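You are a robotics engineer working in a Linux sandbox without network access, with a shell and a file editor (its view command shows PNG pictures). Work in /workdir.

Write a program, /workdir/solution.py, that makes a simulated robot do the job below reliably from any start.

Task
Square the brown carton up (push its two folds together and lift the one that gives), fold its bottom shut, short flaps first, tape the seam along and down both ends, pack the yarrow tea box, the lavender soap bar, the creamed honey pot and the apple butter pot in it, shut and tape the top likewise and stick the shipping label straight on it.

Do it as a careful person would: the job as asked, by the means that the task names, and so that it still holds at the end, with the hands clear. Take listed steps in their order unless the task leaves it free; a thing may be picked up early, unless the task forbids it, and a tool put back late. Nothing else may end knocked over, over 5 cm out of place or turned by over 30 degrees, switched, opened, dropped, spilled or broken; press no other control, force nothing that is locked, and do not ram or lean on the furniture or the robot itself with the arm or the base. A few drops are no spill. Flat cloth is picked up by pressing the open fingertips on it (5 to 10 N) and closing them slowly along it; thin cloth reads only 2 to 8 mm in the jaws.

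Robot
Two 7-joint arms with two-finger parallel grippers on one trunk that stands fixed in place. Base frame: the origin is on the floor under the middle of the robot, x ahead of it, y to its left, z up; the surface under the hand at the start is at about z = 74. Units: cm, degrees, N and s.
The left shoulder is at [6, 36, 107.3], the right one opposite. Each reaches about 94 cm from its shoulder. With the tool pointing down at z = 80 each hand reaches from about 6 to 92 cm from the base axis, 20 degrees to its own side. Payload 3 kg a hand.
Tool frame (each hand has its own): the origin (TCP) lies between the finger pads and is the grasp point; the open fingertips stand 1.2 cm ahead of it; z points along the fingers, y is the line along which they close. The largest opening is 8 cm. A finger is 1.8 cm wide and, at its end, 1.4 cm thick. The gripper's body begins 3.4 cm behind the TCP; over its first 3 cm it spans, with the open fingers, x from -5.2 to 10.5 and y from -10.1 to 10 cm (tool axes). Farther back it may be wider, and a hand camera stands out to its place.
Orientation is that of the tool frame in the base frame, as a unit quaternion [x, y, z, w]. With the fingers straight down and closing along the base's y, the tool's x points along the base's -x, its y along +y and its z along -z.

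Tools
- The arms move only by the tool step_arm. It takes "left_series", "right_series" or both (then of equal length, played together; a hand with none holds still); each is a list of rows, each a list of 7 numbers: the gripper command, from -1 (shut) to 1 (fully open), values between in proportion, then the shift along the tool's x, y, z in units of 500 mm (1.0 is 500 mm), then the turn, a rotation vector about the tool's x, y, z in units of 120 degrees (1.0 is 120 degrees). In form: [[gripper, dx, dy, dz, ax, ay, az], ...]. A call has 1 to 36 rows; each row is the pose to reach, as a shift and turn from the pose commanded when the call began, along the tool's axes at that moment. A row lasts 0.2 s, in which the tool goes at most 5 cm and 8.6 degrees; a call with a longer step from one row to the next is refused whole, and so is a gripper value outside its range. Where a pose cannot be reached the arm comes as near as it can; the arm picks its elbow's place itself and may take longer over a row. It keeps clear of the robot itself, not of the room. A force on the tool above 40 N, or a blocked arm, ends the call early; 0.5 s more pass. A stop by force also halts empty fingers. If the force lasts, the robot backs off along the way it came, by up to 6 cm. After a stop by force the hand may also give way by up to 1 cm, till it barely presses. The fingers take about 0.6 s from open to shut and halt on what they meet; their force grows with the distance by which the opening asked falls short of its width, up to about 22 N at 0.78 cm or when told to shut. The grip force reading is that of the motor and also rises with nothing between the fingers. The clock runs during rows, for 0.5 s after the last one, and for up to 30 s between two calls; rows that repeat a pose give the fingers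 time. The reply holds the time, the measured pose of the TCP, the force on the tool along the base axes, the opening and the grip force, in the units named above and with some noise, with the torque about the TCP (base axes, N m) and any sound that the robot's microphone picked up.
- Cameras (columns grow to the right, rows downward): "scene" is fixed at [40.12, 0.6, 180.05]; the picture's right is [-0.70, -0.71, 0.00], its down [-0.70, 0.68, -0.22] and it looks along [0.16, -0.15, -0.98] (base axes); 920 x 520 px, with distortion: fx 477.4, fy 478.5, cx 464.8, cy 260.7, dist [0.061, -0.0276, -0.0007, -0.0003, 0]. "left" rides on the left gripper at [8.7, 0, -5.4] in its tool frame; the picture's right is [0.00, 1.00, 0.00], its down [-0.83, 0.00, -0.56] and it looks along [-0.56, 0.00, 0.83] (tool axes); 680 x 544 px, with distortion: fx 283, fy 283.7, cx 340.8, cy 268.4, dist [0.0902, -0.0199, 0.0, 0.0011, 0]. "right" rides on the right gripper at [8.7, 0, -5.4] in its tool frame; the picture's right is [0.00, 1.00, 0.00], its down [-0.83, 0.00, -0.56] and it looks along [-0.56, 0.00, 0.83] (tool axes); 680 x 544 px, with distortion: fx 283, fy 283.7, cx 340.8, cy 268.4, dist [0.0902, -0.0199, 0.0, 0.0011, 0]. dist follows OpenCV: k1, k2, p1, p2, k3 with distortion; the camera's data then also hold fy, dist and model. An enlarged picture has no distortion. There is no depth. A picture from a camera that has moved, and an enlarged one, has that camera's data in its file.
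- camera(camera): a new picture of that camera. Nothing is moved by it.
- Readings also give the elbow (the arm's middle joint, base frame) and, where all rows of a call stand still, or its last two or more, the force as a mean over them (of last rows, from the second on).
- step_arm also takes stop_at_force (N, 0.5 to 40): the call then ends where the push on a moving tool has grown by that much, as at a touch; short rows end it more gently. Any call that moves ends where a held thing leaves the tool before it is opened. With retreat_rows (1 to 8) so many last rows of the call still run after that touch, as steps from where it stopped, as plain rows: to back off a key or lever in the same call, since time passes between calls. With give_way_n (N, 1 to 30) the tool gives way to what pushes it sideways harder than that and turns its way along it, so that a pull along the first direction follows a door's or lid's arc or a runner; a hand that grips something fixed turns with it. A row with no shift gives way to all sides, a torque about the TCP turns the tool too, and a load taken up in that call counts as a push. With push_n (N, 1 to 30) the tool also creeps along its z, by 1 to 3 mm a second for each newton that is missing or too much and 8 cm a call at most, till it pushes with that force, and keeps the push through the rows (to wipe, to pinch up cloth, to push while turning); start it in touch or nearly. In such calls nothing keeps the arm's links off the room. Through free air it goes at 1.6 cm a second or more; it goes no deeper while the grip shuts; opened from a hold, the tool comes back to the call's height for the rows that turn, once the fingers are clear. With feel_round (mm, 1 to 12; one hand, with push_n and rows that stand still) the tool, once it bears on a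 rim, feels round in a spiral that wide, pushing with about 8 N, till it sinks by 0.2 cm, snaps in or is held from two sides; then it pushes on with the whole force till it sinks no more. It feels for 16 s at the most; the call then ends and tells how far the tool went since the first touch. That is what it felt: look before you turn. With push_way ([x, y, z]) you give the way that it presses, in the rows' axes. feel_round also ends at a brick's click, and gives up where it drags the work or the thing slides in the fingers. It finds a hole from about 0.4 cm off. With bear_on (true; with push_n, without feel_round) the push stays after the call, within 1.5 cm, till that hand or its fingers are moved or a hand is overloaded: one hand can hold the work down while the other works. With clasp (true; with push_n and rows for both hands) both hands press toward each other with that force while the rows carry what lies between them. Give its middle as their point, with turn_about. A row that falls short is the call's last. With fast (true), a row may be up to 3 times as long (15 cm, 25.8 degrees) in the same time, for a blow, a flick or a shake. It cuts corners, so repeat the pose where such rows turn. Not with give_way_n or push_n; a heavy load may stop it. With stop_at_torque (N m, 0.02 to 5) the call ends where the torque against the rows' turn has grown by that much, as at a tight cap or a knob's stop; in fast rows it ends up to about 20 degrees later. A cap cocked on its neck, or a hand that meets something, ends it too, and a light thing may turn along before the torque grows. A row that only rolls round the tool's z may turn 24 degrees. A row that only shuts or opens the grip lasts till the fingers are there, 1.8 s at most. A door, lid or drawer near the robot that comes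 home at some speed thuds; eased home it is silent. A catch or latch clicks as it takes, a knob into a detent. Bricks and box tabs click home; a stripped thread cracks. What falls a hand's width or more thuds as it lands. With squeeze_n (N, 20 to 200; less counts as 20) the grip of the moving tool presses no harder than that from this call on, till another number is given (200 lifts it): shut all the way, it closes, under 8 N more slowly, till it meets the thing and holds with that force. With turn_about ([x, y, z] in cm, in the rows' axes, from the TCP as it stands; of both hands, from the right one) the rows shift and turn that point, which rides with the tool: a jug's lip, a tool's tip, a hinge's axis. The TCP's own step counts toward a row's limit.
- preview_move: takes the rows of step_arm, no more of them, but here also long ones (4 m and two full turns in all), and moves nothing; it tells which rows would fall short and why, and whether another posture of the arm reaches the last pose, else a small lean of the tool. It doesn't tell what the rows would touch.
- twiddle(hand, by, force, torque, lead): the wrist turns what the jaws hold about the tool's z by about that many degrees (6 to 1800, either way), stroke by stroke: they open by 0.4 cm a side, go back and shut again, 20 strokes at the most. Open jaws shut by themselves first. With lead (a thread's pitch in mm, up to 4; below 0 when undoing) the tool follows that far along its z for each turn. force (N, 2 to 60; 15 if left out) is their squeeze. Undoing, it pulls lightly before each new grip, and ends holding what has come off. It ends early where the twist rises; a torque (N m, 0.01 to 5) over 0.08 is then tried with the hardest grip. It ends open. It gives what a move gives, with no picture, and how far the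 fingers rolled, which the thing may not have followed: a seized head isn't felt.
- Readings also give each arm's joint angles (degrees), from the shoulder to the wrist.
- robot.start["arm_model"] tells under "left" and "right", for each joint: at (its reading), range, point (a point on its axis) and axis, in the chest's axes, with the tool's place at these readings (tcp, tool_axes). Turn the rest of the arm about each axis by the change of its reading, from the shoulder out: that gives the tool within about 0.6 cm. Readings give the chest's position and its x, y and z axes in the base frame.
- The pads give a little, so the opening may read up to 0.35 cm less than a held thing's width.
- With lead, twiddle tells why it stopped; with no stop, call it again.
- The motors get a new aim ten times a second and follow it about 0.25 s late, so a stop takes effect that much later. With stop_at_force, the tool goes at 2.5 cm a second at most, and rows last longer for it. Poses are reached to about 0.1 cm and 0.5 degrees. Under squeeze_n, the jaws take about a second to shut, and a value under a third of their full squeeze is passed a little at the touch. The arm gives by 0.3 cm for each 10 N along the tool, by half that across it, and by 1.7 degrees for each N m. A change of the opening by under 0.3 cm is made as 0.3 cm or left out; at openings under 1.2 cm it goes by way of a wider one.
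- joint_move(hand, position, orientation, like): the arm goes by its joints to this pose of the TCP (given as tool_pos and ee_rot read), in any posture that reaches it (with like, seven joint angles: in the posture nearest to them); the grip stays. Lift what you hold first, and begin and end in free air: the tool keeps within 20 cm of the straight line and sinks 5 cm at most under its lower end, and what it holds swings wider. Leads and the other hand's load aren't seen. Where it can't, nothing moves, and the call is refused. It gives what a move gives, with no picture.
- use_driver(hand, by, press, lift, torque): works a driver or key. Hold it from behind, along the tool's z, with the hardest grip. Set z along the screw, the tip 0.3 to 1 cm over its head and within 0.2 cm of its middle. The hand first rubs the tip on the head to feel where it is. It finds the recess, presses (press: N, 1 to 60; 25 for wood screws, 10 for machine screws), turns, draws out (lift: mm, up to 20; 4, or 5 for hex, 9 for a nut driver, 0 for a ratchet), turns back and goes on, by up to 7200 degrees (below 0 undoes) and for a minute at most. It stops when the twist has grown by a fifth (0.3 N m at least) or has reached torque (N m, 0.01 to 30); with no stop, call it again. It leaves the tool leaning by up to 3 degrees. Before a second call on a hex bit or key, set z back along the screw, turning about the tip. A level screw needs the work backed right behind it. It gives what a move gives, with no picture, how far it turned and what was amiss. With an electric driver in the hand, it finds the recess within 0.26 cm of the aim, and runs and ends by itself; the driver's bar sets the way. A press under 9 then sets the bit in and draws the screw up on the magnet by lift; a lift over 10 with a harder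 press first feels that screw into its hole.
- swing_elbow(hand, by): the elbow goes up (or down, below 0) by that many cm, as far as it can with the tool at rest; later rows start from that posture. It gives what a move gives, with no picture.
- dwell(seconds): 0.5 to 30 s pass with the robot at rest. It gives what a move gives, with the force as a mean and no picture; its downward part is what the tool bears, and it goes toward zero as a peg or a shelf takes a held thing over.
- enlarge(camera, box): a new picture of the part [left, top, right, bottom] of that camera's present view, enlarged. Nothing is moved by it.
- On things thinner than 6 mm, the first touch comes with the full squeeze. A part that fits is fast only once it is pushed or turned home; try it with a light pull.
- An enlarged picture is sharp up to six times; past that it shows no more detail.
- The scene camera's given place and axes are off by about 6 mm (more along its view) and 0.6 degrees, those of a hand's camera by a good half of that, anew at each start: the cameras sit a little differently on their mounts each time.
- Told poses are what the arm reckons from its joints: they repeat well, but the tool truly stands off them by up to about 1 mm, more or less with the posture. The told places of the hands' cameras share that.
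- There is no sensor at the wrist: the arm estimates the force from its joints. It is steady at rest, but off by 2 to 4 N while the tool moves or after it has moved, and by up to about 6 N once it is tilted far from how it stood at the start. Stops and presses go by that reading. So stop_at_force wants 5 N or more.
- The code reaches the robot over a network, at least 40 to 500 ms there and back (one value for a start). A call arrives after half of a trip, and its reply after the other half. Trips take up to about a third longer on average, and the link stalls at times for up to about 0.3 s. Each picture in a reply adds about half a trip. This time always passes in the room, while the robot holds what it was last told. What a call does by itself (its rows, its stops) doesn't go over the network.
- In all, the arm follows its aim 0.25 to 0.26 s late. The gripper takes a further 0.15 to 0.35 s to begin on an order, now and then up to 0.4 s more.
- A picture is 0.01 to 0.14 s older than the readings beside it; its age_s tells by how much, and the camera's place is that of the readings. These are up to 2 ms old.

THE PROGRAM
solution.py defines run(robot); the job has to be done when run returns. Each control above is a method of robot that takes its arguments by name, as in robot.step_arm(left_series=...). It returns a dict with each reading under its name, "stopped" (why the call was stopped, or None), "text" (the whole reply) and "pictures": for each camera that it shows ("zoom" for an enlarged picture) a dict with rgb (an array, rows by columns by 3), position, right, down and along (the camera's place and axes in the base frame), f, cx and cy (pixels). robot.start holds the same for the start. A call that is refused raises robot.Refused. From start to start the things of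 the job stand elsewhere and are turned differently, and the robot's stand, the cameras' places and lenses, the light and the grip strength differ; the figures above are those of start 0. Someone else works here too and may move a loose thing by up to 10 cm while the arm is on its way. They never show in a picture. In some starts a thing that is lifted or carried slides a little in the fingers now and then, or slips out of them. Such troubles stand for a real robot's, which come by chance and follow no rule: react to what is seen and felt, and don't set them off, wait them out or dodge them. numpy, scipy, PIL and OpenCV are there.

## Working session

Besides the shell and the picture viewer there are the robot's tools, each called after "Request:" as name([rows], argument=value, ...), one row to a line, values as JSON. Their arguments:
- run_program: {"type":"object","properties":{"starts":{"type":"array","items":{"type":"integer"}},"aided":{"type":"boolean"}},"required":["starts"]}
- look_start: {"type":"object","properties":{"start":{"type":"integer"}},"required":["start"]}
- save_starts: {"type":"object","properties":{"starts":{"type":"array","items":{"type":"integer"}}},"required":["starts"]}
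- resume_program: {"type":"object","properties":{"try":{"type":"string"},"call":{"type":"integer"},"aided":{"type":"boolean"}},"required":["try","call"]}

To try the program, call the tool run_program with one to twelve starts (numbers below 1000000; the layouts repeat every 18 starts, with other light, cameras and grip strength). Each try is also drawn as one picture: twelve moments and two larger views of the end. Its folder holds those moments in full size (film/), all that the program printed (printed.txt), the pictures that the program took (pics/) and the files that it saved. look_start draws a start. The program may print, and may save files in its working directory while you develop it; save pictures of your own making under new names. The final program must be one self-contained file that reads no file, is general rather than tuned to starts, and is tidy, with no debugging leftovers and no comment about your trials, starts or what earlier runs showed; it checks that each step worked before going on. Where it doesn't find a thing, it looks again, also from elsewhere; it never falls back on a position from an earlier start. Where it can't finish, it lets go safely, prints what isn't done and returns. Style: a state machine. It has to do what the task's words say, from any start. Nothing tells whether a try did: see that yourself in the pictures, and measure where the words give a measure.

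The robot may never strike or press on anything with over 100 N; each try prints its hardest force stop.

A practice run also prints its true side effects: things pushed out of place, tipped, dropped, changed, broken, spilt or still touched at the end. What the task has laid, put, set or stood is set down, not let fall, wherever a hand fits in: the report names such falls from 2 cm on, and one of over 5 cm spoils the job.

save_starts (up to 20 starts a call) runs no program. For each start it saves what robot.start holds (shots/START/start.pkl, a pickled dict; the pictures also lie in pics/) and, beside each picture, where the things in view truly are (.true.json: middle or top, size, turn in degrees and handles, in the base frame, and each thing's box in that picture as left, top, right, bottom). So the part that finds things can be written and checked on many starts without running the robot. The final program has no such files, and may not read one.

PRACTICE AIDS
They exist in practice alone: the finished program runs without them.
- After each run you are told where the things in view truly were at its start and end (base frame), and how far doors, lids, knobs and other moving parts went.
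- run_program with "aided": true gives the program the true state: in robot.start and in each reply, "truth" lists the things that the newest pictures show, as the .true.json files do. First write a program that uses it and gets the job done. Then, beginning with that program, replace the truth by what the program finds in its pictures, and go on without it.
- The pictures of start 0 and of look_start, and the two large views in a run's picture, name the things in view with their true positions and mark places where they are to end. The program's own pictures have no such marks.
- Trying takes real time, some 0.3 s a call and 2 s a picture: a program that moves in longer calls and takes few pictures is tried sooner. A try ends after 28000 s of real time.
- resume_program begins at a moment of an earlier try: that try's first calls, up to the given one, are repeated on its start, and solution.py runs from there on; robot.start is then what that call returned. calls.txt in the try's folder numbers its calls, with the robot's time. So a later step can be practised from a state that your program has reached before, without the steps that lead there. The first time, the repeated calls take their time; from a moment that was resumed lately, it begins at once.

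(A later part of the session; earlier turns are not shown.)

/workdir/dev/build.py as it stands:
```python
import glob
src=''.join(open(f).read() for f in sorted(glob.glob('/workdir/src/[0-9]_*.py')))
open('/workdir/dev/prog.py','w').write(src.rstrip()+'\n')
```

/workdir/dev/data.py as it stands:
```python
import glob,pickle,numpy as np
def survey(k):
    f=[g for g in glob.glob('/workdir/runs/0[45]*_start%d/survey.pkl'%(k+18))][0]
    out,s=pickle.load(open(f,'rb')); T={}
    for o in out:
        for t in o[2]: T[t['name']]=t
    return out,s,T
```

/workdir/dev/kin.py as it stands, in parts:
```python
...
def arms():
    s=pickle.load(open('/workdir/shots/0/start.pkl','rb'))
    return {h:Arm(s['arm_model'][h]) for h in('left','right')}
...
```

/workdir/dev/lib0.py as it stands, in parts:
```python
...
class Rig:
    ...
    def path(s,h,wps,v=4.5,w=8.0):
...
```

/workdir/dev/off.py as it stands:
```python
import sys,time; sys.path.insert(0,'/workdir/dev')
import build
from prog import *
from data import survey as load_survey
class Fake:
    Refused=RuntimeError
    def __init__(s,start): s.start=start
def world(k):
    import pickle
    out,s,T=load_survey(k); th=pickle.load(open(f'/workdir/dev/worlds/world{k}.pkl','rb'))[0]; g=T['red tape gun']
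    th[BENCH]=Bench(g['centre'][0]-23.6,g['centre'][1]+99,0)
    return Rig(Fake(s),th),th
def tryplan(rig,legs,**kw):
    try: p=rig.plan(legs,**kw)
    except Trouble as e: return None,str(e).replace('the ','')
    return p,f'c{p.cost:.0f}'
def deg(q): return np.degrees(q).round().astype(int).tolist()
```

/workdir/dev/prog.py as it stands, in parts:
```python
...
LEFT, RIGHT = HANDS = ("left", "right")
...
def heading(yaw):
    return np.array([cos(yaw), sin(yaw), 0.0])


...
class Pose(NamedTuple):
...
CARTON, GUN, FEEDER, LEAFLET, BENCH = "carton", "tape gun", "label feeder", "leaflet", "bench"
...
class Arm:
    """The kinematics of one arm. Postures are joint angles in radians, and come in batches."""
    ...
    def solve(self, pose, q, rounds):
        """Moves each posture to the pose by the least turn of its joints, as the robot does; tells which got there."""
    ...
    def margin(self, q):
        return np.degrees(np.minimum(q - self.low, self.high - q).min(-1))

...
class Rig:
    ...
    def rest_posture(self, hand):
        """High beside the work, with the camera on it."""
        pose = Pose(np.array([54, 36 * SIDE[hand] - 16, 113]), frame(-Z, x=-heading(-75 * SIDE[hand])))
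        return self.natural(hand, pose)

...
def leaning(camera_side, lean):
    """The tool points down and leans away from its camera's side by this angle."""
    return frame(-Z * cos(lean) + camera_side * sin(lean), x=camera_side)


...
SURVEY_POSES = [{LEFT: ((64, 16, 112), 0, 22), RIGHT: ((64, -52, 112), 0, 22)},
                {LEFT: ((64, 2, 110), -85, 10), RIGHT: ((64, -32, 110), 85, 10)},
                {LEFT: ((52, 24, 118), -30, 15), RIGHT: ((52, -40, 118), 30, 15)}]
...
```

```bash
cd /workdir; cat src/5_moves.py
```

```text
# ------------------------------------------------------------------------------------ paths of the hands

FINGER_EDGE = np.array([-0.9, 0, 1.2])
HOVER = 14.0

# Where the flaps spring back to after each move.
LONG_SPREAD = dict(right=-70, left=-70)
SHORT_SHUT = dict(far=89, near=89)
LONG_AJAR = dict(right=45, left=45)
ALL_SHUT = dict(right=90, far=90, left=90, near=90)


class Move(NamedTuple):
    """What both hands do, with this opening, to bring the carton from a start to a goal."""
    start: Carton
    goal: Carton
    opening: float
    legs: list
    touching: tuple = (CARTON,)

    def carton_balls(self):
        way = self.start.way_to(self.goal, 4, 12) if self.start.stance == self.goal.stance else []
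        return np.vstack([where.balls() for where in way + [self.goal]])


def leaning(camera_side, lean):
    """The tool points down and leans away from its camera's side by this angle."""
    return frame(-Z * cos(lean) + camera_side * sin(lean), x=camera_side)


def drag_flat(carton, goal, lean, nearer):
    """Both hands press on the flat carton, so much nearer to their arms than is usual, and slide it to the goal."""
    def pads(hand, where, height):
        spot = where.at(7.5 - (15 + nearer / 2) * SIDE[hand], -nearer, TABLE + 2 * CARD + height)
        return Pose.placing(TIP, spot, leaning(-SIDE[hand] * where.ahead, lean))

    legs = [both(lambda hand: [pads(hand, carton, HOVER + 2), pads(hand, carton, 2)]),
            both(lambda hand: [pads(hand, carton, -0.35)], 0.5),
            both(lambda hand: [pads(hand, where, -0.35) for where in carton.way_to(goal)], 1.5),
            both(lambda hand: [pads(hand, goal, 1.5)], 0.7),
            both(lambda hand: [pads(hand, goal, HOVER + 2)])]
    return Move(carton, goal, 5.2, legs)


def fold_stop(carton, shift=0.0, lean=8.0):
    """The left fingers stand against the fold that stays on the table."""
    height = np.interp(lean, [8, 29], [0.45, 1.1])
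    spot = carton.at(shift - LENGTH / 2 - 0.4, 0, TABLE + height)
    return Pose.placing(FINGER_EDGE, spot, leaning(-carton.ahead, -lean))


def push_folds(carton, harder=0.0):
    """The hands push the two folds together, and the right one lifts its fold until the carton gapes."""
    def fold(inward, height):
        return Pose.placing(FINGER_EDGE, carton.at(LENGTH / 2 + WIDTH + 0.4 - inward, 0, TABLE + 0.4 + height),
                            leaning(carton.ahead, 6))

    def arc(angle, slack=0.0):
        return fold(1 + WIDTH * (1 - cos(angle)) - 0.35 * sin(angle) - slack, WIDTH * (sin(angle) - 0.035))

    stop, wide = fold_stop(carton), fold_stop(carton, -0.5)
    squeeze = [fold(inward + harder, height)
               for inward, height in ((1.5, 0), (1.9, 0.7), (2.3, 1.4), (2.7, 2.1), (3.0, 2.8))]
    rise = [arc(angle) for angle in steps(25, 60, 5)]
    sink = [arc(angle, 0.3) for angle in steps(55, 20, 5)] + [arc(20, 2)]
    legs = [Leg({LEFT: [wide.raised(HOVER + 6), wide.raised(2.5)], RIGHT: [fold(-0.5, HOVER + 6), fold(-0.5, 2.5)]}),
            Leg({LEFT: [wide, stop], RIGHT: [fold(-0.5, 0), fold(0, 0)]}, 0.8),
            Leg({LEFT: [stop] * len(squeeze), RIGHT: squeeze}, 0.25),
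            Leg({LEFT: [stop] * len(rise), RIGHT: rise}, 0.8),
            Leg({LEFT: [stop] * len(sink), RIGHT: sink}, 1.5),
            Leg({LEFT: [wide.raised(2), wide.raised(HOVER + 6)], RIGHT: [sink[-1].raised(2), sink[-1].raised(HOVER)]})]
    return Move(carton, replace(carton, corner=15), 5.2, legs)


def square_up(carton, along, hold=10):
    """The right fingers cradle the lifted fold and lead it over, past square, so that it springs back to square.
    The left hand pushes the carton so far along meanwhile, and holds it until its own friction does."""
    R = frame(-Z - 0.3 * carton.ahead, y=-carton.ahead)
    gape = min(carton.corner, 80)

    def shift(angle):
        return np.interp(angle, [gape + 4, max(60, gape + 8)], [0, along])

    def cradle(angle, outward, height):
        fold = carton.at(shift(angle) + LENGTH / 2 + WIDTH * cos(angle) + 0.3 + outward, 0,
                         TABLE + 2 * CARD + WIDTH * sin(angle) + height)
        return Pose.placing(np.array([0, -3.0, -0.6]), fold, R)

    def stop(angle):
        return fold_stop(carton, shift(angle), np.interp(angle, [56, 82], [8, 29]))

    wide, rise = stop(gape).moved(-0.5 * carton.ahead), steps(gape, 88, 4)
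    aside = stop(88).moved(4 * Z - 4 * carton.ahead)
    clear = fold_stop(carton, -4).raised(HOVER + 6)
    over, free = steps(88, 134, 4), cradle(134, -0.3, -0.8)
    legs = [Leg({LEFT: [wide.raised(HOVER + 6), wide.raised(2.5)],
                 RIGHT: [cradle(gape, 1.2, HOVER + 2), cradle(gape, 1.2, 3)]}),
            Leg({LEFT: [wide, stop(gape)], RIGHT: [cradle(gape, 1.2, 0.2), cradle(gape, -0.5, 0.2)]}, 0.6),
            Leg({LEFT: [stop(angle) for angle in rise],
                 RIGHT: [cradle(angle, -0.35, 0.15) for angle in rise]}, 1.0, swing=3),
            Leg({LEFT: [stop(88)], RIGHT: [cradle(88, -0.3, -0.9)]}, 0.3),
            Leg({LEFT: [aside, aside.raised(6), clear], RIGHT: [cradle(88, -0.3, -0.9)] * 3}, 2.5),
            Leg({LEFT: [clear] * len(over), RIGHT: [cradle(angle, -0.3, -0.8) for angle in over]}, 1.0, wait=hold),
            Leg({LEFT: [clear], RIGHT: [free.moved(10 * Z + 4 * carton.ahead)]}, 0.6),
            Leg({LEFT: [clear], RIGHT: [free.moved(22 * Z + 6 * carton.ahead)]})]
    return Move(carton, carton.put(carton.at(along, 0, 0), corner=92), 6, legs)


def roll(start, take, goal, put, half, angle, pitches):
    """The hands clasp two walls at the height `take`, lift the carton, roll it away from the robot about the line
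    between them, and set it down at the height `put`. Start and goal are that line's middle, and head across it."""
    def clasp(hand, where, height, rolled, slack):
        pitch, inward = np.interp(rolled, [0, angle], pitches), -SIDE[hand] * where.aside
        up, edge = turn(where.aside, rolled) @ Z, 0.9 * np.clip(pitch / 3, -1, 1)
        wall = where.at(0, SIDE[hand] * (half + CARD + slack), height)
        R = frame(inward * cos(pitch) - up * sin(pitch), x=-up)
        return Pose.placing(TIP - edge * X, wall + edge * up, R)

    def watch(hand):
        above = clasp(hand, start, take + HOVER, 0, 4)
        return Pose(above.p + 4 * Z, leaning(SIDE[hand] * start.aside, -45))

    high = TABLE + 20
    return [both(lambda hand: [watch(hand), clasp(hand, start, take + HOVER, 0, 4), clasp(hand, start, take, 0, 2.5)]),
            both(lambda hand: [clasp(hand, start, take, 0, -0.7)], 0.5),
            both(lambda hand: [clasp(hand, start, high, 0, -0.7)], 1.0),
            both(lambda hand: [clasp(hand, where, high, 0, -0.7) for where in start.way_to(goal)], 1.0, 0, 3),
            both(lambda hand: [clasp(hand, goal, high, rolled, -0.7) for rolled in steps(0, angle, 6)], 1.0, 0, 4),
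            both(lambda hand: [clasp(hand, goal, put + 1.5, angle, -0.7)], 1.5),
            both(lambda hand: [clasp(hand, goal, put, angle, -0.7)], 0.4),
            both(lambda hand: [clasp(hand, goal, put, angle, 2)], 1.0),
            both(lambda hand: [clasp(hand, goal, put + 18, angle, 5)])]


def stand_up(carton, goal):
    """The lying carton is clasped by its short walls and stood on its top flaps."""
    up_the_wall = 12.0
    start = Thing(*carton.at(up_the_wall * cos(carton.corner), 0, 0)[:2], carton.yaw + 90)
    end = Thing(*goal.at(0, WIDTH / 2 - up_the_wall, 0)[:2], goal.yaw - 90)
    take, put = TABLE + CARD + up_the_wall * sin(carton.corner), TABLE + FLAP + WALL / 2 + 0.05
    return Move(carton, goal, 6, roll(start, take, end, put, LENGTH / 2, 90, (6, 0)))


def turn_over(carton, site):
    """The carton is clasped by its long walls and stood on its taped bottom."""
    under_rim, goal = 7.4, replace(site, stance=UPRIGHT)
    take, put = carton.rim - under_rim, TABLE + CARD + under_rim + 0.05
    return Move(carton, goal, OPEN, roll(carton, take, goal, put, WIDTH / 2, 180, (13, -13)))


def on_flap(hinge, out, angle, reach, lean, face=1, slack=0.0):
    """The fingertips on the outer (1) or inner (-1) face of a flap, this far from its hinge."""
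    way, normal = Z * cos(angle) - out * sin(angle), out * cos(angle) + Z * sin(angle)
    tip = hinge + reach * way + face * normal * (CARD / 2 + slack + 0.9 * abs(cos(angle + lean)))
    return Pose.placing(TIP, tip, leaning(out, -lean))


def long_hinge(carton, hand):
    return carton.at(0, SIDE[hand] * (WIDTH + CARD) / 2, carton.rim), SIDE[hand] * carton.aside


def spread_long_flaps(carton, site):
    """The hands bend the long flaps out of the way from inside, and bring the carton to the site by them.
    The carton lags behind their turn, so they turn a little farther."""
    def inside(hand, where, angle, slack=0.0):
        return on_flap(*long_hinge(where, hand), angle, 6.5, 15, -1, slack)

    def entry(hand):
        return inside(hand, carton, np.clip(carton.left if hand == LEFT else carton.right, -35, 25), 1.5)

    goal = carton.put(site.place, yaw=site.yaw, **LONG_SPREAD)
    beyond = replace(goal, yaw=goal.yaw + np.clip((goal.yaw - carton.yaw) / 5, -7, 7))
    legs = [both(lambda hand: [entry(hand).raised(HOVER), entry(hand).raised(3)]),
            both(lambda hand: [entry(hand)] + [inside(hand, carton, angle) for angle in (-35, -40)], 1.2),
            both(lambda hand: [inside(hand, where, -40) for where in carton.way_to(beyond)], 1.5, 0, 4),
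            both(lambda hand: [inside(hand, goal, angle) for angle in steps(-40, -120, 8)], 1.6, 5),
            both(lambda hand: [inside(hand, goal, angle) for angle in steps(-110, -50, 10)], 1.6),
            both(lambda hand: [inside(hand, goal, -50).raised(HOVER)])]
    return Move(carton, goal, OPEN, legs)


def fold_short_flaps(carton, hold=8):
    """The hands fold the short flaps far past shut, so that they spring back to shut."""
    def outside(hand, angle, slack=0.0):
        end = SIDE[hand] * np.sign(carton.yaw)
        hinge = carton.at(end * (LENGTH + CARD) / 2, 0, carton.rim - CARD)
        return on_flap(hinge, end * carton.ahead, angle, np.interp(angle, [100, 150], [4.6, 3.6]),
                       np.interp(angle, [100, 140], [12, 5]), 1, slack)

    first = min(carton.far, carton.near, 60)
    legs = [both(lambda hand: [outside(hand, first, 1.8).raised(HOVER), outside(hand, first, 1.8).raised(4)]),
            both(lambda hand: [outside(hand, first, 1.8)], 2),
            both(lambda hand: [outside(hand, angle) for angle in steps(first, 155, 8)], 1.6, hold),
            both(lambda hand: [outside(hand, angle) for angle in steps(155, 60, 10)], 1.6),
            both(lambda hand: [outside(hand, 60).raised(HOVER)])]
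    return Move(carton, replace(carton, **SHORT_SHUT), OPEN, legs)


def fold_long_flaps(carton, site, hold=18):
    """The hands raise the long flaps by their edges, bring the carton to the site by them and hold them shut.
    While the flaps lean out the fingers stay upright, or they would wedge the light carton off the table."""
    def outside(hand, where, angle, slack=0.0):
        hinge, out = long_hinge(where, hand)
        lean, reach = np.interp(angle, [-15, 5, 30, 80], [0, 22, 22, 30]), np.interp(angle, [-30, 0], [7.0, 6.5])
        if angle > -lean:
            return on_flap(hinge, out, angle, reach, lean, 1, slack)
        R = leaning(out, -lean)
        edge = hinge + FLAP * (Z * cos(angle) - out * sin(angle))
        return Pose.placing(TIP, edge + R @ [1.08 + slack, 0, FLAP - reach], R)

    first = float(np.clip(min(carton.left, carton.right) - 5, -75, -10))
    goal = carton.put(site.place, yaw=site.yaw, **LONG_AJAR)
    legs = [both(lambda hand: [outside(hand, carton, first, 1.5).raised(height) for height in (HOVER + 2, 4)]),
            both(lambda hand: [outside(hand, carton, first, 1.5)], 2),
            both(lambda hand: [outside(hand, carton, angle) for angle in steps(first, 0, 7)], 1.2),
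            both(lambda hand: [outside(hand, where, 0) for where in carton.way_to(goal)], 1.5, 0, 4),
            both(lambda hand: [outside(hand, goal, angle) for angle in steps(0, 92, 7.5)], 1.0, hold),
            both(lambda hand: [outside(hand, goal, angle) for angle in steps(80, 30, 10)], 1.6),
            both(lambda hand: [outside(hand, goal, 30).raised(HOVER)])]
    return Move(carton, goal, OPEN, legs)


def on_lid(carton, ahead, aside, height, R):
    return Pose.placing(TIP, carton.at(ahead, aside, carton.lid + height), R)


# The gun is taken with the tool pitched; its weight then turns it until its handle rests on the hand's camera.
GUN_GRASP, GUN_PITCH, GUN_REST, GUN_JAWS = -3.7, 15.0, 19.0, 4.4
ROLLER = np.array([-17.8 * cos(GUN_REST), -3.05, 17.8 * sin(GUN_REST)])
GUN_BALLS = np.array([(-7.4 * cos(GUN_REST), 2.45, 7.4 * sin(GUN_REST), 6.0), (*ROLLER, 2.0)])


def fetch_gun(gun, home, carton=None):
    """Gives the legs to reach for the gun, to lift it, to lay it in its home and to leave it.
    Only for a carton is it lifted high, and then well away from the bench's end."""
    take, put = (Pose(where.on_handle(GUN_GRASP), leaning(-where.ahead, -GUN_PITCH)) for where in (gun, home))
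    way_up = [put.raised(6)]
    if carton:
        inward = put.moved(np.clip((carton.y - home.y - 26) / 2, 0, 12) * Y)
        way_up = [inward.raised(6), inward.raised(carton.lid + 11 - TABLE)]
    return ([Leg({RIGHT: [take.raised(HOVER), take.raised(4)]}), Leg({RIGHT: [take]}, 0.5)],
            [Leg({RIGHT: [take.raised(4)]}, 1.0), Leg({RIGHT: way_up}, 2.5, swing=5)],
            [Leg({RIGHT: way_up[::-1] + [put.raised(4)]}, 2.5, swing=5), Leg({RIGHT: [put]}, 0.4)],
            [Leg({RIGHT: [put.raised(4)]}, 1.5), Leg({RIGHT: [put.raised(HOVER + 6)]})])


def tip_gun(gun, turned, lean):
    """The gun on its edge is taken by its roll and leant toward the bench's middle, so that it comes to lie on a side.
    Gives the legs to reach for it, to lean it and to leave it."""
    way = np.sign(gun.aside[1]) * gun.aside
    take = Pose.placing(3.2 * Z, gun.blocks()[1].centre, leaning(-heading(gun.yaw + turned), lean))
    foot = gun.at(0, 0, TABLE) + 2.6 * way
    turns = [turn(np.cross(Z, way), angle) for angle in steps(0, 48, 8)]
    leant = [Pose(foot + R @ (take.p - foot) + 0.3 * Z, R @ take.R) for R in turns]
    off = leant[-1].moved(-6 * leant[-1].R[:, 2])
    return ([Leg({RIGHT: [take.raised(HOVER), take.raised(4)]}), Leg({RIGHT: [take]}, 0.5)],
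            [Leg({RIGHT: leant}, 1.0, swing=4)],
            [Leg({RIGHT: [off]}, 0.6), Leg({RIGHT: [off.raised(HOVER)]})])


def flip_gun(gun, goal, side, way_round):
    """The gun is lifted by its handle's end until it hangs, swung so that it leans the other way, and laid down with
    its roller dragging. The roller is on the camera's side first (1) or last (-1). Gives legs as `fetch_gun` does."""
    grasp, length, sweep = -13.4, 28.6, way_round * ((way_round * (goal.yaw - gun.yaw) + 180) % 360)

    def hand(place, share):
        return Pose(place, leaning(side * heading(gun.yaw + share * sweep), side * 25 * (1 - 2 * share)))

    def laying(lean, drag):
        ahead, up = length * (1 - sin(lean)) + 2.9 * cos(lean) + drag, length * cos(lean) + 2.9 * (sin(lean) - 1)
        return hand(goal.on_handle(grasp) + ahead * goal.ahead + up * Z, 1)

    take, put = hand(gun.on_handle(grasp) + 0.3 * Z, 0), laying(90, 0)
    hanging = np.array([(0, 2.5, 17, 8), (0, -3, 25, 4)])
    sink = [laying(lean, (90 - lean) / 20) for lean in steps(22, 85, 7)]
    lifted, above = take.moved((length + 2) * Z + 0.4 * (put.p - take.p)), laying(22, 9).raised(2.5)
    over = [hand(lifted.p + share * (above.p - lifted.p), share) for share in steps(0, 1, 0.125)]
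    return ([Leg({RIGHT: [take.raised(HOVER), take.raised(4)]}), Leg({RIGHT: [take]}, 0.5)],
            [Leg({RIGHT: [lifted]}, 1.0), Leg({RIGHT: over}, 1.5, swing=4, load=(hanging,))],
            [Leg({RIGHT: sink}, 1.0), Leg({RIGHT: [put]}, 0.4)],
            [Leg({RIGHT: [put.raised(4)]}, 1.5), Leg({RIGHT: [put.raised(HOVER + 6)]})])


class Taping(NamedTuple):
    hover: list
    to_far_end: list
    to_lid: list
    far_half: list
    to_near_end: list
    on_near_end: list
    down_near_end: list
    cuts: list
    leave: list


def tape_seam(carton, shift=0):
    """The left fingers straddle the seam and hold both flaps down, while the gun goes up the far end and over the lid.
    Then they move to the left flap to steady the carton, and the gun goes down the near end and tips to cut the tape.
    The gun's path is shifted by what its roller has felt."""
    def gun(ahead, height, lean):
        R = turn(carton.aside, -lean) @ frame(carton.aside * cos(GUN_REST) - Z * sin(GUN_REST), x=Z)
        return Pose.placing(ROLLER, carton.at(ahead, 0, carton.lid + height) + shift, R)

    def straddle(height):
        return on_lid(carton, -9, 0, 0.5 + height, leaning(-carton.ahead, -22))

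    def steady(height):
        return on_lid(carton, 6, 6, 0.6 + height, leaning(carton.aside, -28))

    def leg(left, right, step, swing=3):
        count = max(len(left), len(right))
        right = [gun(*stop) for stop in right]
        poses = {LEFT: left * (count // len(left)), RIGHT: right * (count // len(right))}
        return Leg(poses, step, swing=swing, load=(GUN_BALLS,))

    above, halfway, past, end = (15, 6, 15), (3.5, 1.15, 13), (-5, 1.15, 25), (-13.25, -4.25)
    holding, steadying = [straddle(-1.2)], [steady(-0.8)]
    far_corner = [(12.7, -2, 12), (12.7, -0.1, 12), (12.9, 0.9, 12),
                  (12.4, 1.35, 15), (11.7, 1.3, 15), (11.5, 1.15, 15)]
    near_corner = [(-9, 1.15, 40), (-12.2, 1.2, 50), (-14.0, 0.9, 50), (-14.0, -0.6, 50)]
    aside = [straddle(7).moved(17 * carton.aside), steady(6).moved(9 * carton.aside - 6 * carton.ahead)]
    return Taping([leg([straddle(HOVER + 2)], [(15, 10, 15)], 3, 5)],
                  [leg([straddle(7)], [above], 3),
                   leg([straddle(0.5), straddle(-0.3), *holding], [above], 0.5),
                   leg(holding, [(15, 0, 12), (14.7, -5.2, 12)], 2),
                   leg(holding, [(12.8, -5.2, 12)], 0.5)],
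                  [leg(holding, far_corner, 0.5)],
                  [leg(holding, [halfway], 0.5), leg([straddle(4)], [halfway], 1), leg(aside, [halfway], 4, 8)],
                  [leg([steady(3).moved(3 * carton.aside)], [past], 0.6),
                   leg([steady(0.5), *steadying], [past], 0.4),
                   leg(steadying, near_corner, 0.5, 2)],
                  [leg(steadying, [(-13.4, -0.8, 50)], 0.3)],
                  [leg(steadying, [(-13.25, -1, 50), (*end, 50)], 0.5)],
                  [leg(steadying, [(*end, lean)], 0.5, 2) for lean in (35, 29, 23)],
                  [leg([*steadying, steady(4)], [(-16, -5, 35)], 0.8),
                   leg([steady(HOVER).moved(6 * carton.aside)], [(-16, 7, 25)], 3)])


def whole_taping(carton, gun, home):
    reach, lift, lower, _ = fetch_gun(gun, home, carton)
    legs = sum(tape_seam(carton), reach + lift) + lower
    return Move(carton, replace(carton, sealed=True, **ALL_SHUT), OPEN, legs, (CARTON, GUN))


def watch_end(carton, hand, end, out, height):
    """The hand's camera looks down on the lid and on one end."""
    return [Leg({hand: [on_lid(carton, out * end, 0, height, leaning(end * carton.ahead, 0))]})]


class Way(NamedTuple):
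    """How a good is carried: about the left hand's yaw as it takes it and as it puts it, its lean, and the lift."""
    yaw: float
    goal_yaw: float
    lean: float
    height: float


def carry(good, goal, way):
    """Gives the legs to reach for the good, to lift and bring it, to lower it and to leave it. A wide turn is made
    nearer to the shoulder. A box comes down a little aside, clear of the carton's wall."""
    kind, (yaw, goal_yaw, lean, height) = good.kind, way

    def holding(thing, about):
        yaw = about if kind.round else about + wrap(thing.yaw - about, 180)
        grasp = thing.place - kind.off_centre * heading(yaw) + (thing.top - kind.depth) * Z
        return Pose(grasp, leaning(-heading(yaw), lean))

    take, put = holding(good, yaw), holding(goal, goal_yaw)
    lifted, aside = take.raised(height), put.moved(-0.4 * kind.off_centre * heading(goal_yaw))
    above = aside.raised(lifted.p[2] - put.p[2])
    bow = abs(goal_yaw - yaw) / 30 * heading(150)
    over = [Pose(lifted.toward(above, share).p + bow * sin(180 * share),
                 leaning(-heading(yaw + share * (goal_yaw - yaw)), lean)) for share in steps(0, 1, 0.125)[1:-1]]
    return ([Leg({LEFT: [take.raised(9), take.raised(3.5)]}), Leg({LEFT: [take]}, 0.5)],
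            [Leg({LEFT: [take.raised(2)]}, 1.0), Leg({LEFT: [lifted, *over, above]}, 3.5)],
            [Leg({LEFT: [aside.raised(6), put.raised(3)]}, 2.5), Leg({LEFT: [put.raised(-0.15)]}, 0.4)],
            [Leg({LEFT: [put.raised(3)]}, 1.5), Leg({LEFT: [put.raised(9), above]})])


def slide(good, goal, hand, yaw, roll):
    """Fingertips press on a good that cannot be taken, and slide it over the table. With a roll, the hand is open
    and presses with its outer finger alone and short of the middle, which reaches farther."""
    R = leaning(-heading(yaw), 0 if roll else 8) @ turn(X, -roll)
    pad = TIP + np.sign(roll) * (OPEN / 2 * Y + 1.9 * (cos(roll) * Y + sin(roll) * Z))

    def pads(where, height):
        return Pose.placing(pad, where.place + (good.top + height) * Z, R)

    return [Leg({hand: [pads(good, 10), pads(good, 1.5)]}), Leg({hand: [pads(good, -0.3)]}, 0.4),
            Leg({hand: [pads(goal, -0.3)]}, 0.8), Leg({hand: [pads(goal, 1.5)]}, 0.6), Leg({hand: [pads(goal, 10)]})]


def label_hold(way, pitch):
    return frame(way * cos(pitch) - Z * sin(pitch), x=np.cross(Z, way))


def peel_label(label):
    """The left hand pinches the label's free end and peels it up. Gives the legs before and while it holds it."""
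    pinch = Pose.placing(TIP, label.at(1.6 - Label.LENGTH / 2, 0, label.z + 0.6), label_hold(label.ahead, 38))
    back = pinch.moved(-4 * label.ahead)
    peel = [pinch.moved(up * Z - off * label.ahead) for off, up in ((1, 1), (2, 3), (3, 6), (5, 10))]
    return ([Leg({LEFT: [back.moved(9 * Z - 4 * label.ahead), back]}), Leg({LEFT: [pinch]}, 1.0)],
            [Leg({LEFT: peel}, 0.6), Leg({LEFT: [pinch.moved(18 * Z - 8 * label.ahead)]}, 2.5)])


LABEL_ASIDE = 4.4


def lay_label(carton):
    """The label's far end comes down first and the rest is rolled on. Gives the legs before and after letting go."""
    def tip(ahead, height, pitch):
        return on_lid(carton, ahead, LABEL_ASIDE, height, label_hold(carton.ahead, pitch))

    roll_on = [tip(-0.3, 7.6, 40), tip(-1.8, 5.6, 47), tip(-2.9, 3.2, 54), tip(-3.1, 2.7, 55)]
    return ([Leg({LEFT: [tip(-1, 16, 40)]}, 2.0), Leg({LEFT: [tip(-0.3, 9, 40)]}, 2.0),
             Leg({LEFT: roll_on}, 0.6, swing=3)],
            [Leg({LEFT: [tip(-5, 2.9, 55), tip(-9, 4, 55)]}, 0.5), Leg({LEFT: [tip(-9, HOVER, 55)]})])


def press_label(label):
    """The shut fingers press the label down.
    Gives the legs to come, those to near, press and leave each spot, and those to go."""
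    def pads(ahead, height):
        return Pose.placing(TIP, label.at(ahead, 0, label.z + height), leaning(-label.ahead, 0))

    spots = (4.3, 1.4, -1.4, -4.3)
    return ([Leg({LEFT: [pads(spots[0], HOVER), pads(spots[0], 2)]})],
            [(Leg({LEFT: [pads(ahead, 2), pads(ahead, 0.8)]}, 1.0), Leg({LEFT: [pads(ahead, -0.8)]}, 0.2),
              Leg({LEFT: [pads(ahead, 2)]}, 1.0)) for ahead in spots],
            [Leg({LEFT: [pads(spots[-1], HOVER)]})])
```

```bash
cd /workdir; sed -n 1,60p runs/071_start1023/calls.txt | cut -c1-260; ls runs/071_start1023/pics | head -30
```

```text
1 2.5 s joint_move
2 5.1 s joint_move
3 5.4 s camera
4 5.8 s camera
5 9.1 s joint_move
6 11.5 s joint_move
7 11.8 s camera
8 12.1 s camera
9 44.6 s step_arm
10 46.9 s joint_move
11 50.5 s joint_move
12 50.8 s camera
13 51.2 s camera
14 56.6 s step_arm
15 59.0 s step_arm
16 59.3 s camera
17 59.7 s camera
18 64.8 s step_arm
19 68.1 s joint_move
20 71.1 s joint_move
21 73.8 s joint_move
22 74.1 s camera
23 74.5 s camera
24 76.7 s step_arm
25 78.8 s step_arm
26 81.4 s step_arm
27 84.5 s step_arm
28 84.8 s camera
29 85.2 s camera
30 87.2 s step_arm
31 89.5 s step_arm
32 91.5 s step_arm
33 93.5 s step_arm
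34 93.7 s camera
35 94.1 s camera
36 107.1 s joint_move
37 110.0 s joint_move
38 113.0 s joint_move
39 114.3 s joint_move
40 114.7 s camera
41 115.1 s camera
42 117.2 s step_arm
43 119.4 s step_arm
44 122.0 s step_arm
45 124.0 s step_arm
46 126.4 s step_arm
47 129.7 s joint_move
48 132.6 s joint_move
49 132.8 s camera
50 133.2 s camera
51 136.1 s joint_move
52 138.6 s joint_move
53 138.8 s camera
54 139.2 s camera
55 147.3 s joint_move
56 149.7 s joint_move
57 150.0 s camera
58 150.3 s camera
59 153.3 s joint_move
60 155.7 s joint_move
000_left.json
000_left.png
000_right.json
000_right.png
000_scene.json
000_scene.png
004_left.json
004_left.png
005_right.json
005_right.png
009_left.json
009_left.png
010_right.json
010_right.png
016_left.json
016_left.png
017_right.json
017_right.png
021_left.json
021_left.png
022_right.json
022_right.png
029_left.json
029_left.png
030_right.json
030_right.png
037_left.json
037_left.png
038_right.json
038_right.png
```

View /workdir/runs/071_start1023/film.png

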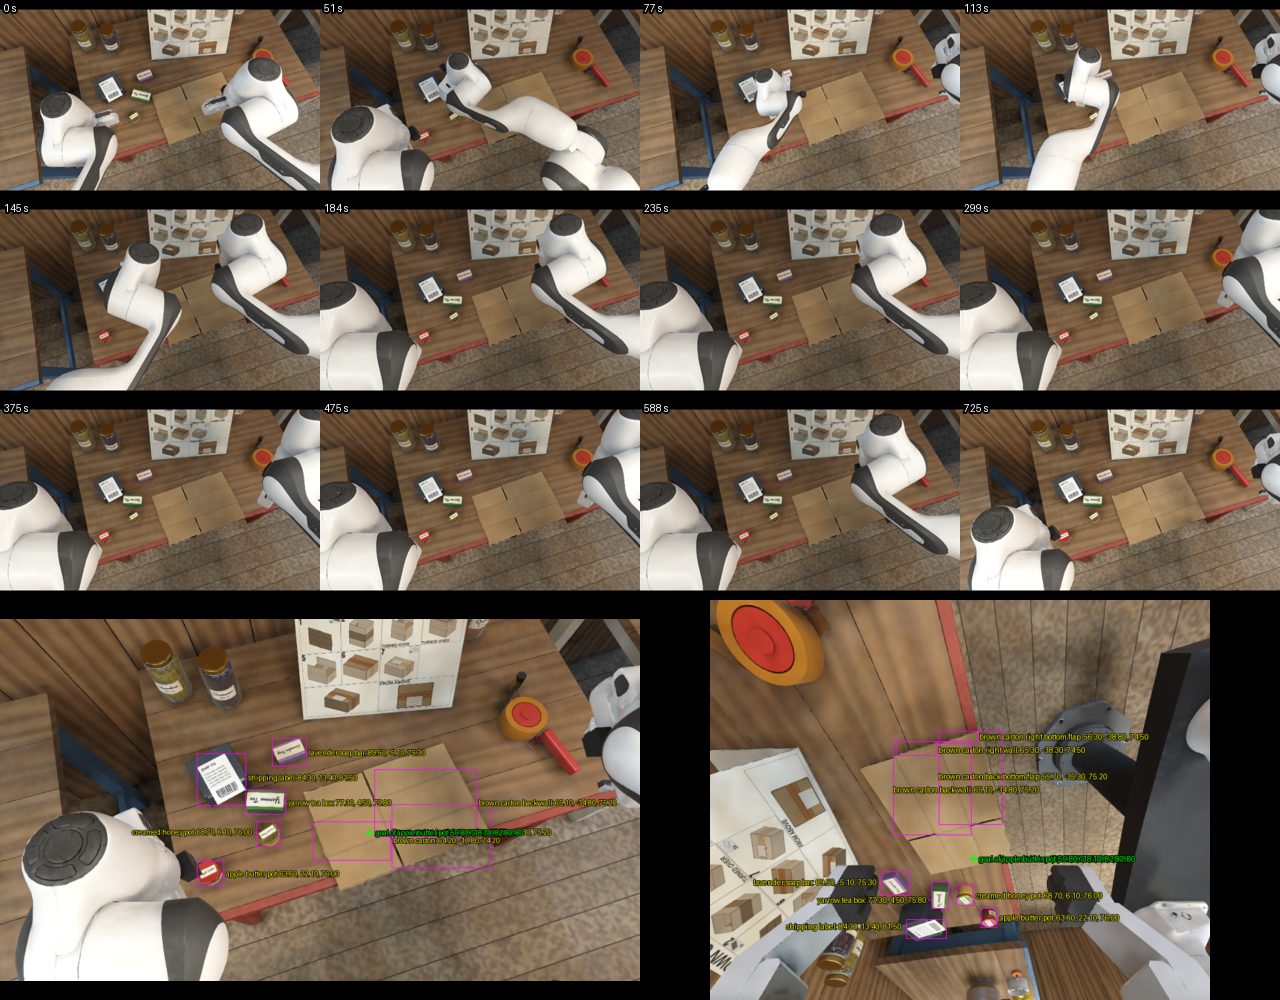

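```bash
cd /workdir; sed -n 1,80p dev/dry.py; cat dev/wrap.py; cat dev/exp.py; sed -n 60,75p runs/071_start1023/calls.txt; cat runs/071_start1023/pics/004_left.json
```

```text
# kinematic dry run of the whole job on the fitted worlds
import sys,time,pickle; sys.path.insert(0,'/workdir/dev')
from off import *
import prog
class Sim:
    Refused=RuntimeError
    def __init__(s,start):
        s.start=start; s.r=dict(start); s.n=0; s.t=0; s.notes=[]
        rig=Rig(s,{}); s.arms=rig.arms; s.q={h:rig.posture(h) for h in HANDS}; s.aim={h:rig.pose(h) for h in HANDS}; s.w={h:8. for h in HANDS}
    def reply(s,stopped=None):
        r={'stopped':stopped,'text':''}; s.n+=1; s.t+=.7
        for h in HANDS:
            r[h+'_tool_pos']=s.aim[h].p; r[h+'_ee_rot']=Rotation.from_matrix(s.aim[h].R).as_quat(); r[h+'_joint angles']=np.degrees(s.q[h]); r[h+'_width']=s.w[h]; r[h+'_ft_force']=[0,0,0]
        return r
    def step_arm(s,**k):
        for h in HANDS:
            a=s.aim[h]; rows=k.get(h+'_series',[]); assert len(rows)<=36; last=a
            for r in rows:
                p=Pose(a.p+a.R@np.array(r[1:4])*50,a.R@Rotation.from_rotvec(np.array(r[4:])*120,degrees=True).as_matrix())
                assert np.linalg.norm(p.p-last.p)<5 and np.linalg.norm(last.turn_to(p))<8.6; last=p
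                s.arms[h].low[3]=.5; q,ok=s.arms[h].solve(p,s.q[h][None],8)
                if not ok[0]: return s.reply('out of reach '+h)
                s.q[h]=q[0]; s.aim[h]=p; w=(r[0]+1)*4; s.w[h]=w if w>0 else s.held
        s.t+=.2*max(len(k.get(h+'_series',[])) for h in HANDS)
        return s.reply()
    def dwell(s,seconds): s.t+=seconds; return s.reply()
    def joint_move(s,hand,position,orientation,like):
        s.q[hand]=np.radians(like); s.aim[hand]=s.arms[hand].pose(s.q[hand]); s.t+=2; return s.reply()
class Dry(Job):
    def views(s): return []
    def find_gun(s): pass
    def find_carton(s,v): s.things[CARTON]=(s.carton_guesses or [s.carton])[-1]; s.carton_guesses=[]
    def look(s,*n,**k): s.looks+=1; return []
    def take(s,hand,reach,width,**o): s.robot.held=width; return Job.take(s,hand,reach,width,**o)
    def approach(s,plan,*a): s.log[-1]+=f' c{plan.cost:.0f}'; return Job.approach(s,plan,*a)
    def slide_free(s,n): s.log[-1]+=' SLIDE '+n[:4]; return Job.slide_free(s,n)
    def carry_good(s,n,*a): s.log[-1]+=' '+n[:4]; return Job.carry_good(s,n,*a)
    def state_after(s,t,st):
        s.log[-1]+=f' !{t}'.replace('the ',''); n=Job.state_after(s,t,st); s.log.append(n.__name__); return n
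    def next_state(s):
        st=Job.next_state(s); s.log.append(st.__name__[:9].replace('fold_','')); return st
Rig.creep=lambda s,h,step,b:2*step
prog.print=lambda *a:None
prog.locate=lambda g,*a,**k:g; prog.tape_shows=lambda *a:True; prog.is_there=lambda *a:False
import re
def brief(L):
    L=[l for l in L if not re.fullmatch(r'(lay_out|open_up|square|stand|spread|shor|long|tape|turn|stick|pack)? ?(c1?.)?( ....)?|press|finish|inspect',l)]
    return ','.join(L)[:400]
for k in map(int,sys.argv[1:]):
    rig,th=world(k); sim=Sim(rig.robot.start); sim.held=0; prog.survey=lambda v,m:dict(th); j=Dry(sim); j.log=['']; j.looks=0; t0=time.time()
    j.run(); print(k,f'{time.time()-t0:.0f}s calls {sim.n} looks {j.looks} T{sim.t:.0f}',[(round(c.x),round(c.y),c.yaw) for c in (j.flat_site,j.fold_site,j.tape_site) if c],'OK' if not j.not_done() else 'FAIL',brief(j.log),flush=True)
import sys,time,pickle,os,json; sys.path.insert(0,'/workdir/dev')
import prog
from prog import *
def true_carton(T,g):
    walls=[np.array(t['centre']) for n,t in T.items() if n=='brown carton' or (n.startswith('brown carton') and n.endswith('wall'))]
    flaps=[t for n,t in T.items() if n.endswith('flap')]
    if len(walls)+len(flaps)<3: return None
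    def parts(c):
        B=replace(c,sealed=False).blocks(); return np.array([b.centre for b in B[::3]]),np.array([b.centre-b.axes[:,1]*FLAP/2-b.axes[:,2]*CARD/2 for i,b in enumerate(B) if i%3])
    def mk(v): return replace(g,x=v[0],y=v[1],yaw=v[2],corner=v[3])
    def res(v):
        W,H=parts(mk(v)); near=lambda P,p:(P-p)[np.linalg.norm(P-p,axis=1).argmin()]
        return np.concatenate([near(W,w) for w in walls]+[near(H,np.array(f['pivot'])) for f in flaps]+[[.001*(v[3]-g.corner)]])
    corners=[g.corner]+([T[n]['now'] for n in('brown carton right wall',) if n in T] if g.stance==LYING else [])
    r=min((least_squares(res,[g.x+dx,g.y+dy,g.yaw,c]) for c in corners for dx,dy in((0,0),(6,0),(-6,0),(0,6),(0,-6))),key=lambda r:r.cost)
    if np.sqrt(2*r.cost/(len(walls)+len(flaps)))>.7: return None
    c=mk(r.x); H=parts(c)[1]
    if g.stance!=LYING:
        for f in flaps:
            i=np.linalg.norm(H-f['pivot'],axis=1).argmin()
            if i%2==0: c=replace(c,**{('right','far','left','near')[i//2]:f['now']})
    return c
def true_thing(n,T,g):
    if n==CARTON: return true_carton(T,g)
    t=T.get({GUN:'red tape gun',FEEDER:'shipping label'}.get(n,n))
    if t is None: return None
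    y=t['yaw']+90*(n==FEEDER)
    if n in KINDS: return replace(g,x=t['centre'][0],y=t['centre'][1],yaw=g.yaw if KINDS[n].round else g.yaw+wrap(y-g.yaw,180),foot=t['foot_top_z'][0])
    return replace(g,x=t['centre'][0],y=t['centre'][1],yaw=y)
def short(t):
    if t is None: return '-'
    return ' '.join(f'{getattr(t,n):.{1 if n in("x","y","yaw","foot") else 0}f}' for n in tuple(t.FITTED+t.ANGLES)+(('foot',) if type(t) is Good else ()))
class Spy:
    def __init__(s,robot,log): s.r=robot; s.log=log; s.n=0; s.start=robot.start; s.Refused=robot.Refused; s.pics=[]; s.T={}; s.t=0
    def __getattr__(s,name):
        f=getattr(s.r,name)
        def g(**k):
            s.n+=1; r=f(**k); s.t=r.get('t',s.t)
            if name=='camera':
                s.pics.append((k['camera'],dict(r['pictures'][k['camera']]))); s.T.update({t['name']:t for t in r.get('truth',[])})
            else:
                F=' '.join(f"{h[0]}F{np.round(r[h+'_ft_force']).astype(int).tolist()} w{r[h+'_width']:.2f}" for h in HANDS)
                heard=' '.join(l for l in r['text'].splitlines() if 'heard' in l)
                s.log(f"    #{s.n} t{s.t:.0f} {name} {''.join(h[0]+str(len(k.get(h+'_series',[]))) for h in HANDS if h+'_series' in k)}{k.get('hand','')} {F} {r['stopped'] or ''} {heard}"+(' REACH' if 'out of reach' in r['text'] else ''))
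            return r
        return g
KEEP=('things','mounts','flat_site','fold_site','tape_site','packed','taped','label','in_way','pressed','carton_guesses','keep_out','needed','gun_home','new_tape')
class Dev(Job):
    HELP=False
    def views(s):
        s.robot.pics=[]; s.robot.T={}; v=Job.views(s); s.nl+=1
        pics=[(h,{**p,'rgb':cv2.imencode('.png',p['rgb'])[1]}) for h,p in s.robot.pics]
        s.rec=dict(pics=pics,T=dict(s.robot.T),balls=np.vstack([p for h in HANDS for p in s.rig.balls(h)]),things=dict(s.things),mounts={h:m.copy() for h,m in s.mounts.items()},state=s.now,call=s.robot.n)
        pickle.dump(s.rec,open(f'look_{s.nl:03d}.pkl','wb')); return v
    def look(s,*names,**kw):
        before=dict(s.things); t0=time.time(); lost=None; v=None
        try: v=Job.look(s,*names,**kw)
        except Lost as e: lost=e
        for n in s.things:
            if n in names or s.things[n]!=before[n]:
                tr=true_thing(n,s.robot.T,before[n]); seen=s.things[n]
                bad=tr is not None and (lost is not None or not seen.is_near(tr,.7,3 if 'yaw' in seen.FITTED else 999) or any(abs(getattr(seen,a)-getattr(tr,a))>6 for a in seen.ANGLES))
                s.log(f"  look {s.nl} {n[:6]} seen {short(seen)} | true {short(tr)} | {time.time()-t0:.0f}s"+(' LOST' if lost else '')+(' BAD' if bad else ''))
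                if bad and s.HELP: s.things[n]=tr; lost=None
        if lost: raise lost
        return v or []
    def find_carton(s,v):
        g=(s.carton_guesses or [s.carton])[-1]
        try: Job.find_carton(s,v); g=s.carton
        finally: s.log(f"  find {s.nl} carton {s.carton.stance} sealed {s.carton.sealed} seen {short(s.carton)} | true {short(true_thing(CARTON,s.robot.T,g))}")
    def find_gun(s):
        t0=time.time(); Job.find_gun(s); t=s.robot.T.get('red tape gun',{}); s.log(f"  gun {s.nl} seen {short(s.gun)} roll {s.gun.roll} | true {t.get('centre')} {t.get('yaw')} tilt {t.get('tilt')} | {time.time()-t0:.0f}s")
    def approach(s,plan,*a):
        s.log(f'  plan {plan.cost:.1f}'); return Job.approach(s,plan,*a)
def run(robot,HELP=False,resume=None,stop_at=None,first=None):
    f=open('log.txt','w')
    def log(x): f.write(x+'\n'); f.flush()
    spy=Spy(robot,log); j=Dev(spy) if not resume else None
    if resume:
        st=pickle.load(open(resume,'rb')); spy.start={**st['start'],**st['reading']}; j=Dev(spy); spy.n=st['n']
        j.things.update(st['things'])
        for k in KEEP[1:]: setattr(j,k,st[k])
        if first: j.next_state=lambda f=j.next_state,q=[first]:getattr(j,q.pop()) if q else f()
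        j.rig.aim,j.rig.opening=st['aim'],st['opening']
    j.log=log; j.nl=0; j.HELP=HELP; j.now=''; t0=time.time()
    def wrap_state(name):
        fn=getattr(j,name)
        def g():
            j.now=name; log(f'{name} call {spy.n} t{spy.t:.0f} real {time.time()-t0:.0f}')
            if stop_at and stop_at(name,j): j.finished=True; return g
            keep=lambda d:{k:v for k,v in d.items() if k not in('pictures','truth')}
            pickle.dump({**{k:getattr(j,k) for k in KEEP},'start':keep(spy.start),'reading':keep(j.rig.reading),'aim':j.rig.aim,'opening':j.rig.opening,'n':spy.n},open(f'state_{spy.n}.pkl','wb'))
            if name=='survey' and resume: return None
            try: return fn()
            except Trouble as e: log(f'  !! {type(e).__name__}: {e}'); raise
        g.__name__=name; setattr(j,name,g)
    for name in 'survey lay_out make_room open_up square stand spread fold_short fold_long tape turn pack stick press finish recover inspect put_gun_back move_aside tip_gun flip_gun'.split(): wrap_state(name)
    j.run(); log(f'end call {spy.n} t{spy.t:.0f} real {time.time()-t0:.0f}')
# experiments from a resumed moment
import sys,pickle; sys.path.insert(0,'/workdir/dev')
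from wrap import *
def setup(robot,state,look=None):
    st=pickle.load(open(state,'rb')); f=open('log.txt','w')
    def log(*x): f.write(' '.join(map(str,x))+'\n'); f.flush()
    spy=Spy(robot,log); spy.start={**st['start'],**robot.start}; j=Dev(spy); j.things.update(st['things'])
    for k in KEEP[1:]: setattr(j,k,st.get(k,st['things'].get(GUN) if k=='gun_home' else False))
    j.rig.opening=dict(st['opening']); j.log=log; j.nl=0; j.HELP=False; j.now=''
    return j,log
def angles(r): return ' '.join(f"{t['name'][13:].replace(' flap','').replace('bottom','b').replace('top','t')}:{t['now']:.0f}" for t in r.get('truth',[]) if 'now' in t and t['name'].startswith('brown'))
def snap(robot,name,cams=('scene',)):
    for c in cams: cv2.imwrite(f'{name}_{c}.png',robot.camera(camera=c)['pictures'][c]['rgb'][...,::-1])
60 155.7 s joint_move
61 156.0 s camera
62 156.4 s camera
63 158.8 s joint_move
64 160.9 s joint_move
65 161.1 s camera
66 161.5 s camera
67 171.8 s joint_move
68 173.9 s joint_move
69 174.1 s camera
70 174.5 s camera
71 177.5 s joint_move
72 179.9 s joint_move
73 180.2 s camera
74 180.6 s camera
75 183.6 s joint_move
{"position": [57.96, 16.01, 120.27], "right": [-0.0021, 1.0, 0.0006], "down": [0.9771, 0.0019, 0.2127], "along": [0.2127, 0.001, -0.9771], "f": 283.0, "cx": 340.8, "cy": 268.4, "fy": 283.7, "dist": [0.0902, -0.0199, 0.0, 0.0011, 0], "model": "radial", "age_s": 0.031}
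```

```bash
cd /workdir; cat dev/off.py; cat > /tmp/t.py <<'EOF'
import sys; sys.path.insert(0,'/workdir/dev')
from off import *
np.set_printoptions(precision=0,suppress=True,linewidth=200)
for k in range(18):
    rig,th=world(k); home=th[GUN]; arm=rig.arms[RIGHT]; row=[]
    for place,yaw in (((-4,-8,0),0),((0,8,0),-60)):
        pose=Pose(home.place+place+110*Z,leaning(-heading(yaw),20))
        q,ok=arm.solve(pose,Arm.NATURAL[None],40)
        row.append(f'{ok[0]} m{arm.margin(q)[0]:.0f} {np.degrees(q[0])}')
    print(k,home.place[:2],*row)
print(np.degrees(arm.low),np.degrees(arm.high))
for poses in SURVEY_POSES:
    for h,(place,yaw,lean) in poses.items():
        q,ok=rig.arms[h].solve(Pose(np.array(place,float),leaning(-heading(yaw),lean)),Arm.NATURAL[None],40); print(h,ok,rig.arms[h].margin(q),np.degrees(q[0]))
for h in HANDS: q=rig.rest_posture(h); print(h,np.degrees(q),rig.arms[h].margin(q))
EOF
python3 /tmp/t.py
```

```text
import sys,time; sys.path.insert(0,'/workdir/dev')
import build
from prog import *
from data import survey as load_survey
class Fake:
    Refused=RuntimeError
    def __init__(s,start): s.start=start
def world(k):
    import pickle
    out,s,T=load_survey(k); th=pickle.load(open(f'/workdir/dev/worlds/world{k}.pkl','rb'))[0]; g=T['red tape gun']
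    th[BENCH]=Bench(g['centre'][0]-23.6,g['centre'][1]+99,0)
    return Rig(Fake(s),th),th
def tryplan(rig,legs,**kw):
    try: p=rig.plan(legs,**kw)
    except Trouble as e: return None,str(e).replace('the ','')
    return p,f'c{p.cost:.0f}'
def deg(q): return np.degrees(q).round().astype(int).tolist()
0 [ 60. -70.] True m29 [-22.  32. -20.  69.  -2.  96. -41.] True m45 [-13.  21. -19.  85.  16.  93.  26.]
1 [ 60. -60.] True m47 [-15.  19. -17.  87.  -5.  91. -31.] True m58 [ -6.  12. -16.  98.  15.  87.  35.]
2 [ 61. -69.] True m29 [-22.  32. -20.  69.  -2.  96. -40.] True m45 [-13.  21. -19.  85.  16.  93.  26.]
3 [ 60. -64.] True m39 [-18.  25. -19.  79.  -4.  93. -36.] True m52 [ -9.  16. -17.  92.  15.  90.  31.]
4 [ 60. -59.] True m47 [-14.  19. -17.  87.  -5.  91. -31.] True m57 [ -6.  12. -15.  97.  15.  87.  35.]
5 [ 75. -65.] False m2 [-26.  70. -11.  42.   0. 140. -31.] False m2 [-21.  55.   2.  42.  12. 114.  44.]
6 [ 70. -70.] False m2 [-28.  62. -14.  42.   1. 123. -37.] True m5 [-17.  46. -17.  45.  23. 108.  32.]
7 [ 65. -59.] True m33 [-15.  29. -16.  73.  -2.  97. -30.] True m45 [ -6.  21. -16.  85.  18.  91.  36.]
8 [ 60. -69.] True m30 [-22.  32. -20.  70.  -2.  96. -40.] True m46 [-13.  20. -19.  86.  16.  93.  26.]
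9 [ 65. -65.] True m22 [-19.  36. -18.  62.  -1. 100. -35.] True m38 [-10.  26. -17.  78.  18.  94.  32.]
10 [ 60. -55.] True m53 [-11.  15. -15.  93.  -5.  90. -26.] True m62 [ -3.   9. -13. 102.  16.  85.  40.]
11 [ 66. -55.] True m38 [-12.  25. -15.  78.  -2.  95. -26.] True m48 [ -3.  19. -14.  88.  18.  89.  40.]
12 [ 61. -69.] True m29 [-22.  32. -20.  69.  -2.  96. -40.] True m45 [-13.  21. -19.  85.  16.  93.  26.]
13 [ 61. -59.] True m47 [-14.  19. -17.  87.  -5.  92. -31.] True m57 [ -6.  12. -15.  97.  15.  87.  35.]
14 [ 66. -70.] True m3 [-25.  48. -19.  43.   1. 107. -39.] True m29 [-14.  32. -19.  69.  19.  99.  28.]
15 [ 76. -70.] False m2 [  -9.   97.    8.   42. -100.  159. -115.] False m2 [-26.  62.   7.  42.   7. 123.  42.]
16 [ 65. -60.] True m32 [-15.  29. -16.  72.  -2.  97. -31.] True m44 [ -6.  21. -16.  84.  18.  91.  36.]
17 [ 56. -64.] True m51 [-18.  17. -19.  91.  -6.  89. -36.] True m63 [-10.   8. -18. 103.  13.  87.  30.]
[-164.  -99. -164.   40. -164.  -33. -209.] [164.  99. 164. 174. 164. 179. 119.]
left [ True] [33.] [ 15.  26.   3.  73.   5. 102.  18.]
right [ True] [36.] [ -5.  24. -11.  76.  -2. 101. -16.]
left [ True] [37.] [ 22.  27.  14.  77. -14.  84. -48.]
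right [ True] [67.] [  3.   6.   4. 107. -11.  70. -74.]
left [ True] [67.] [ 12.  -6.   4. 107.  -3.  93. -14.]
right [ True] [62.] [  2. -10.  -3. 112.  -8.  91. -30.]
left [  9.  -9.   9. 120.   2.  69. -58.] 53.55122764830027
right [-12.  -9.  -6. 120.  -1.  69. -93.] 53.56072383038844
```

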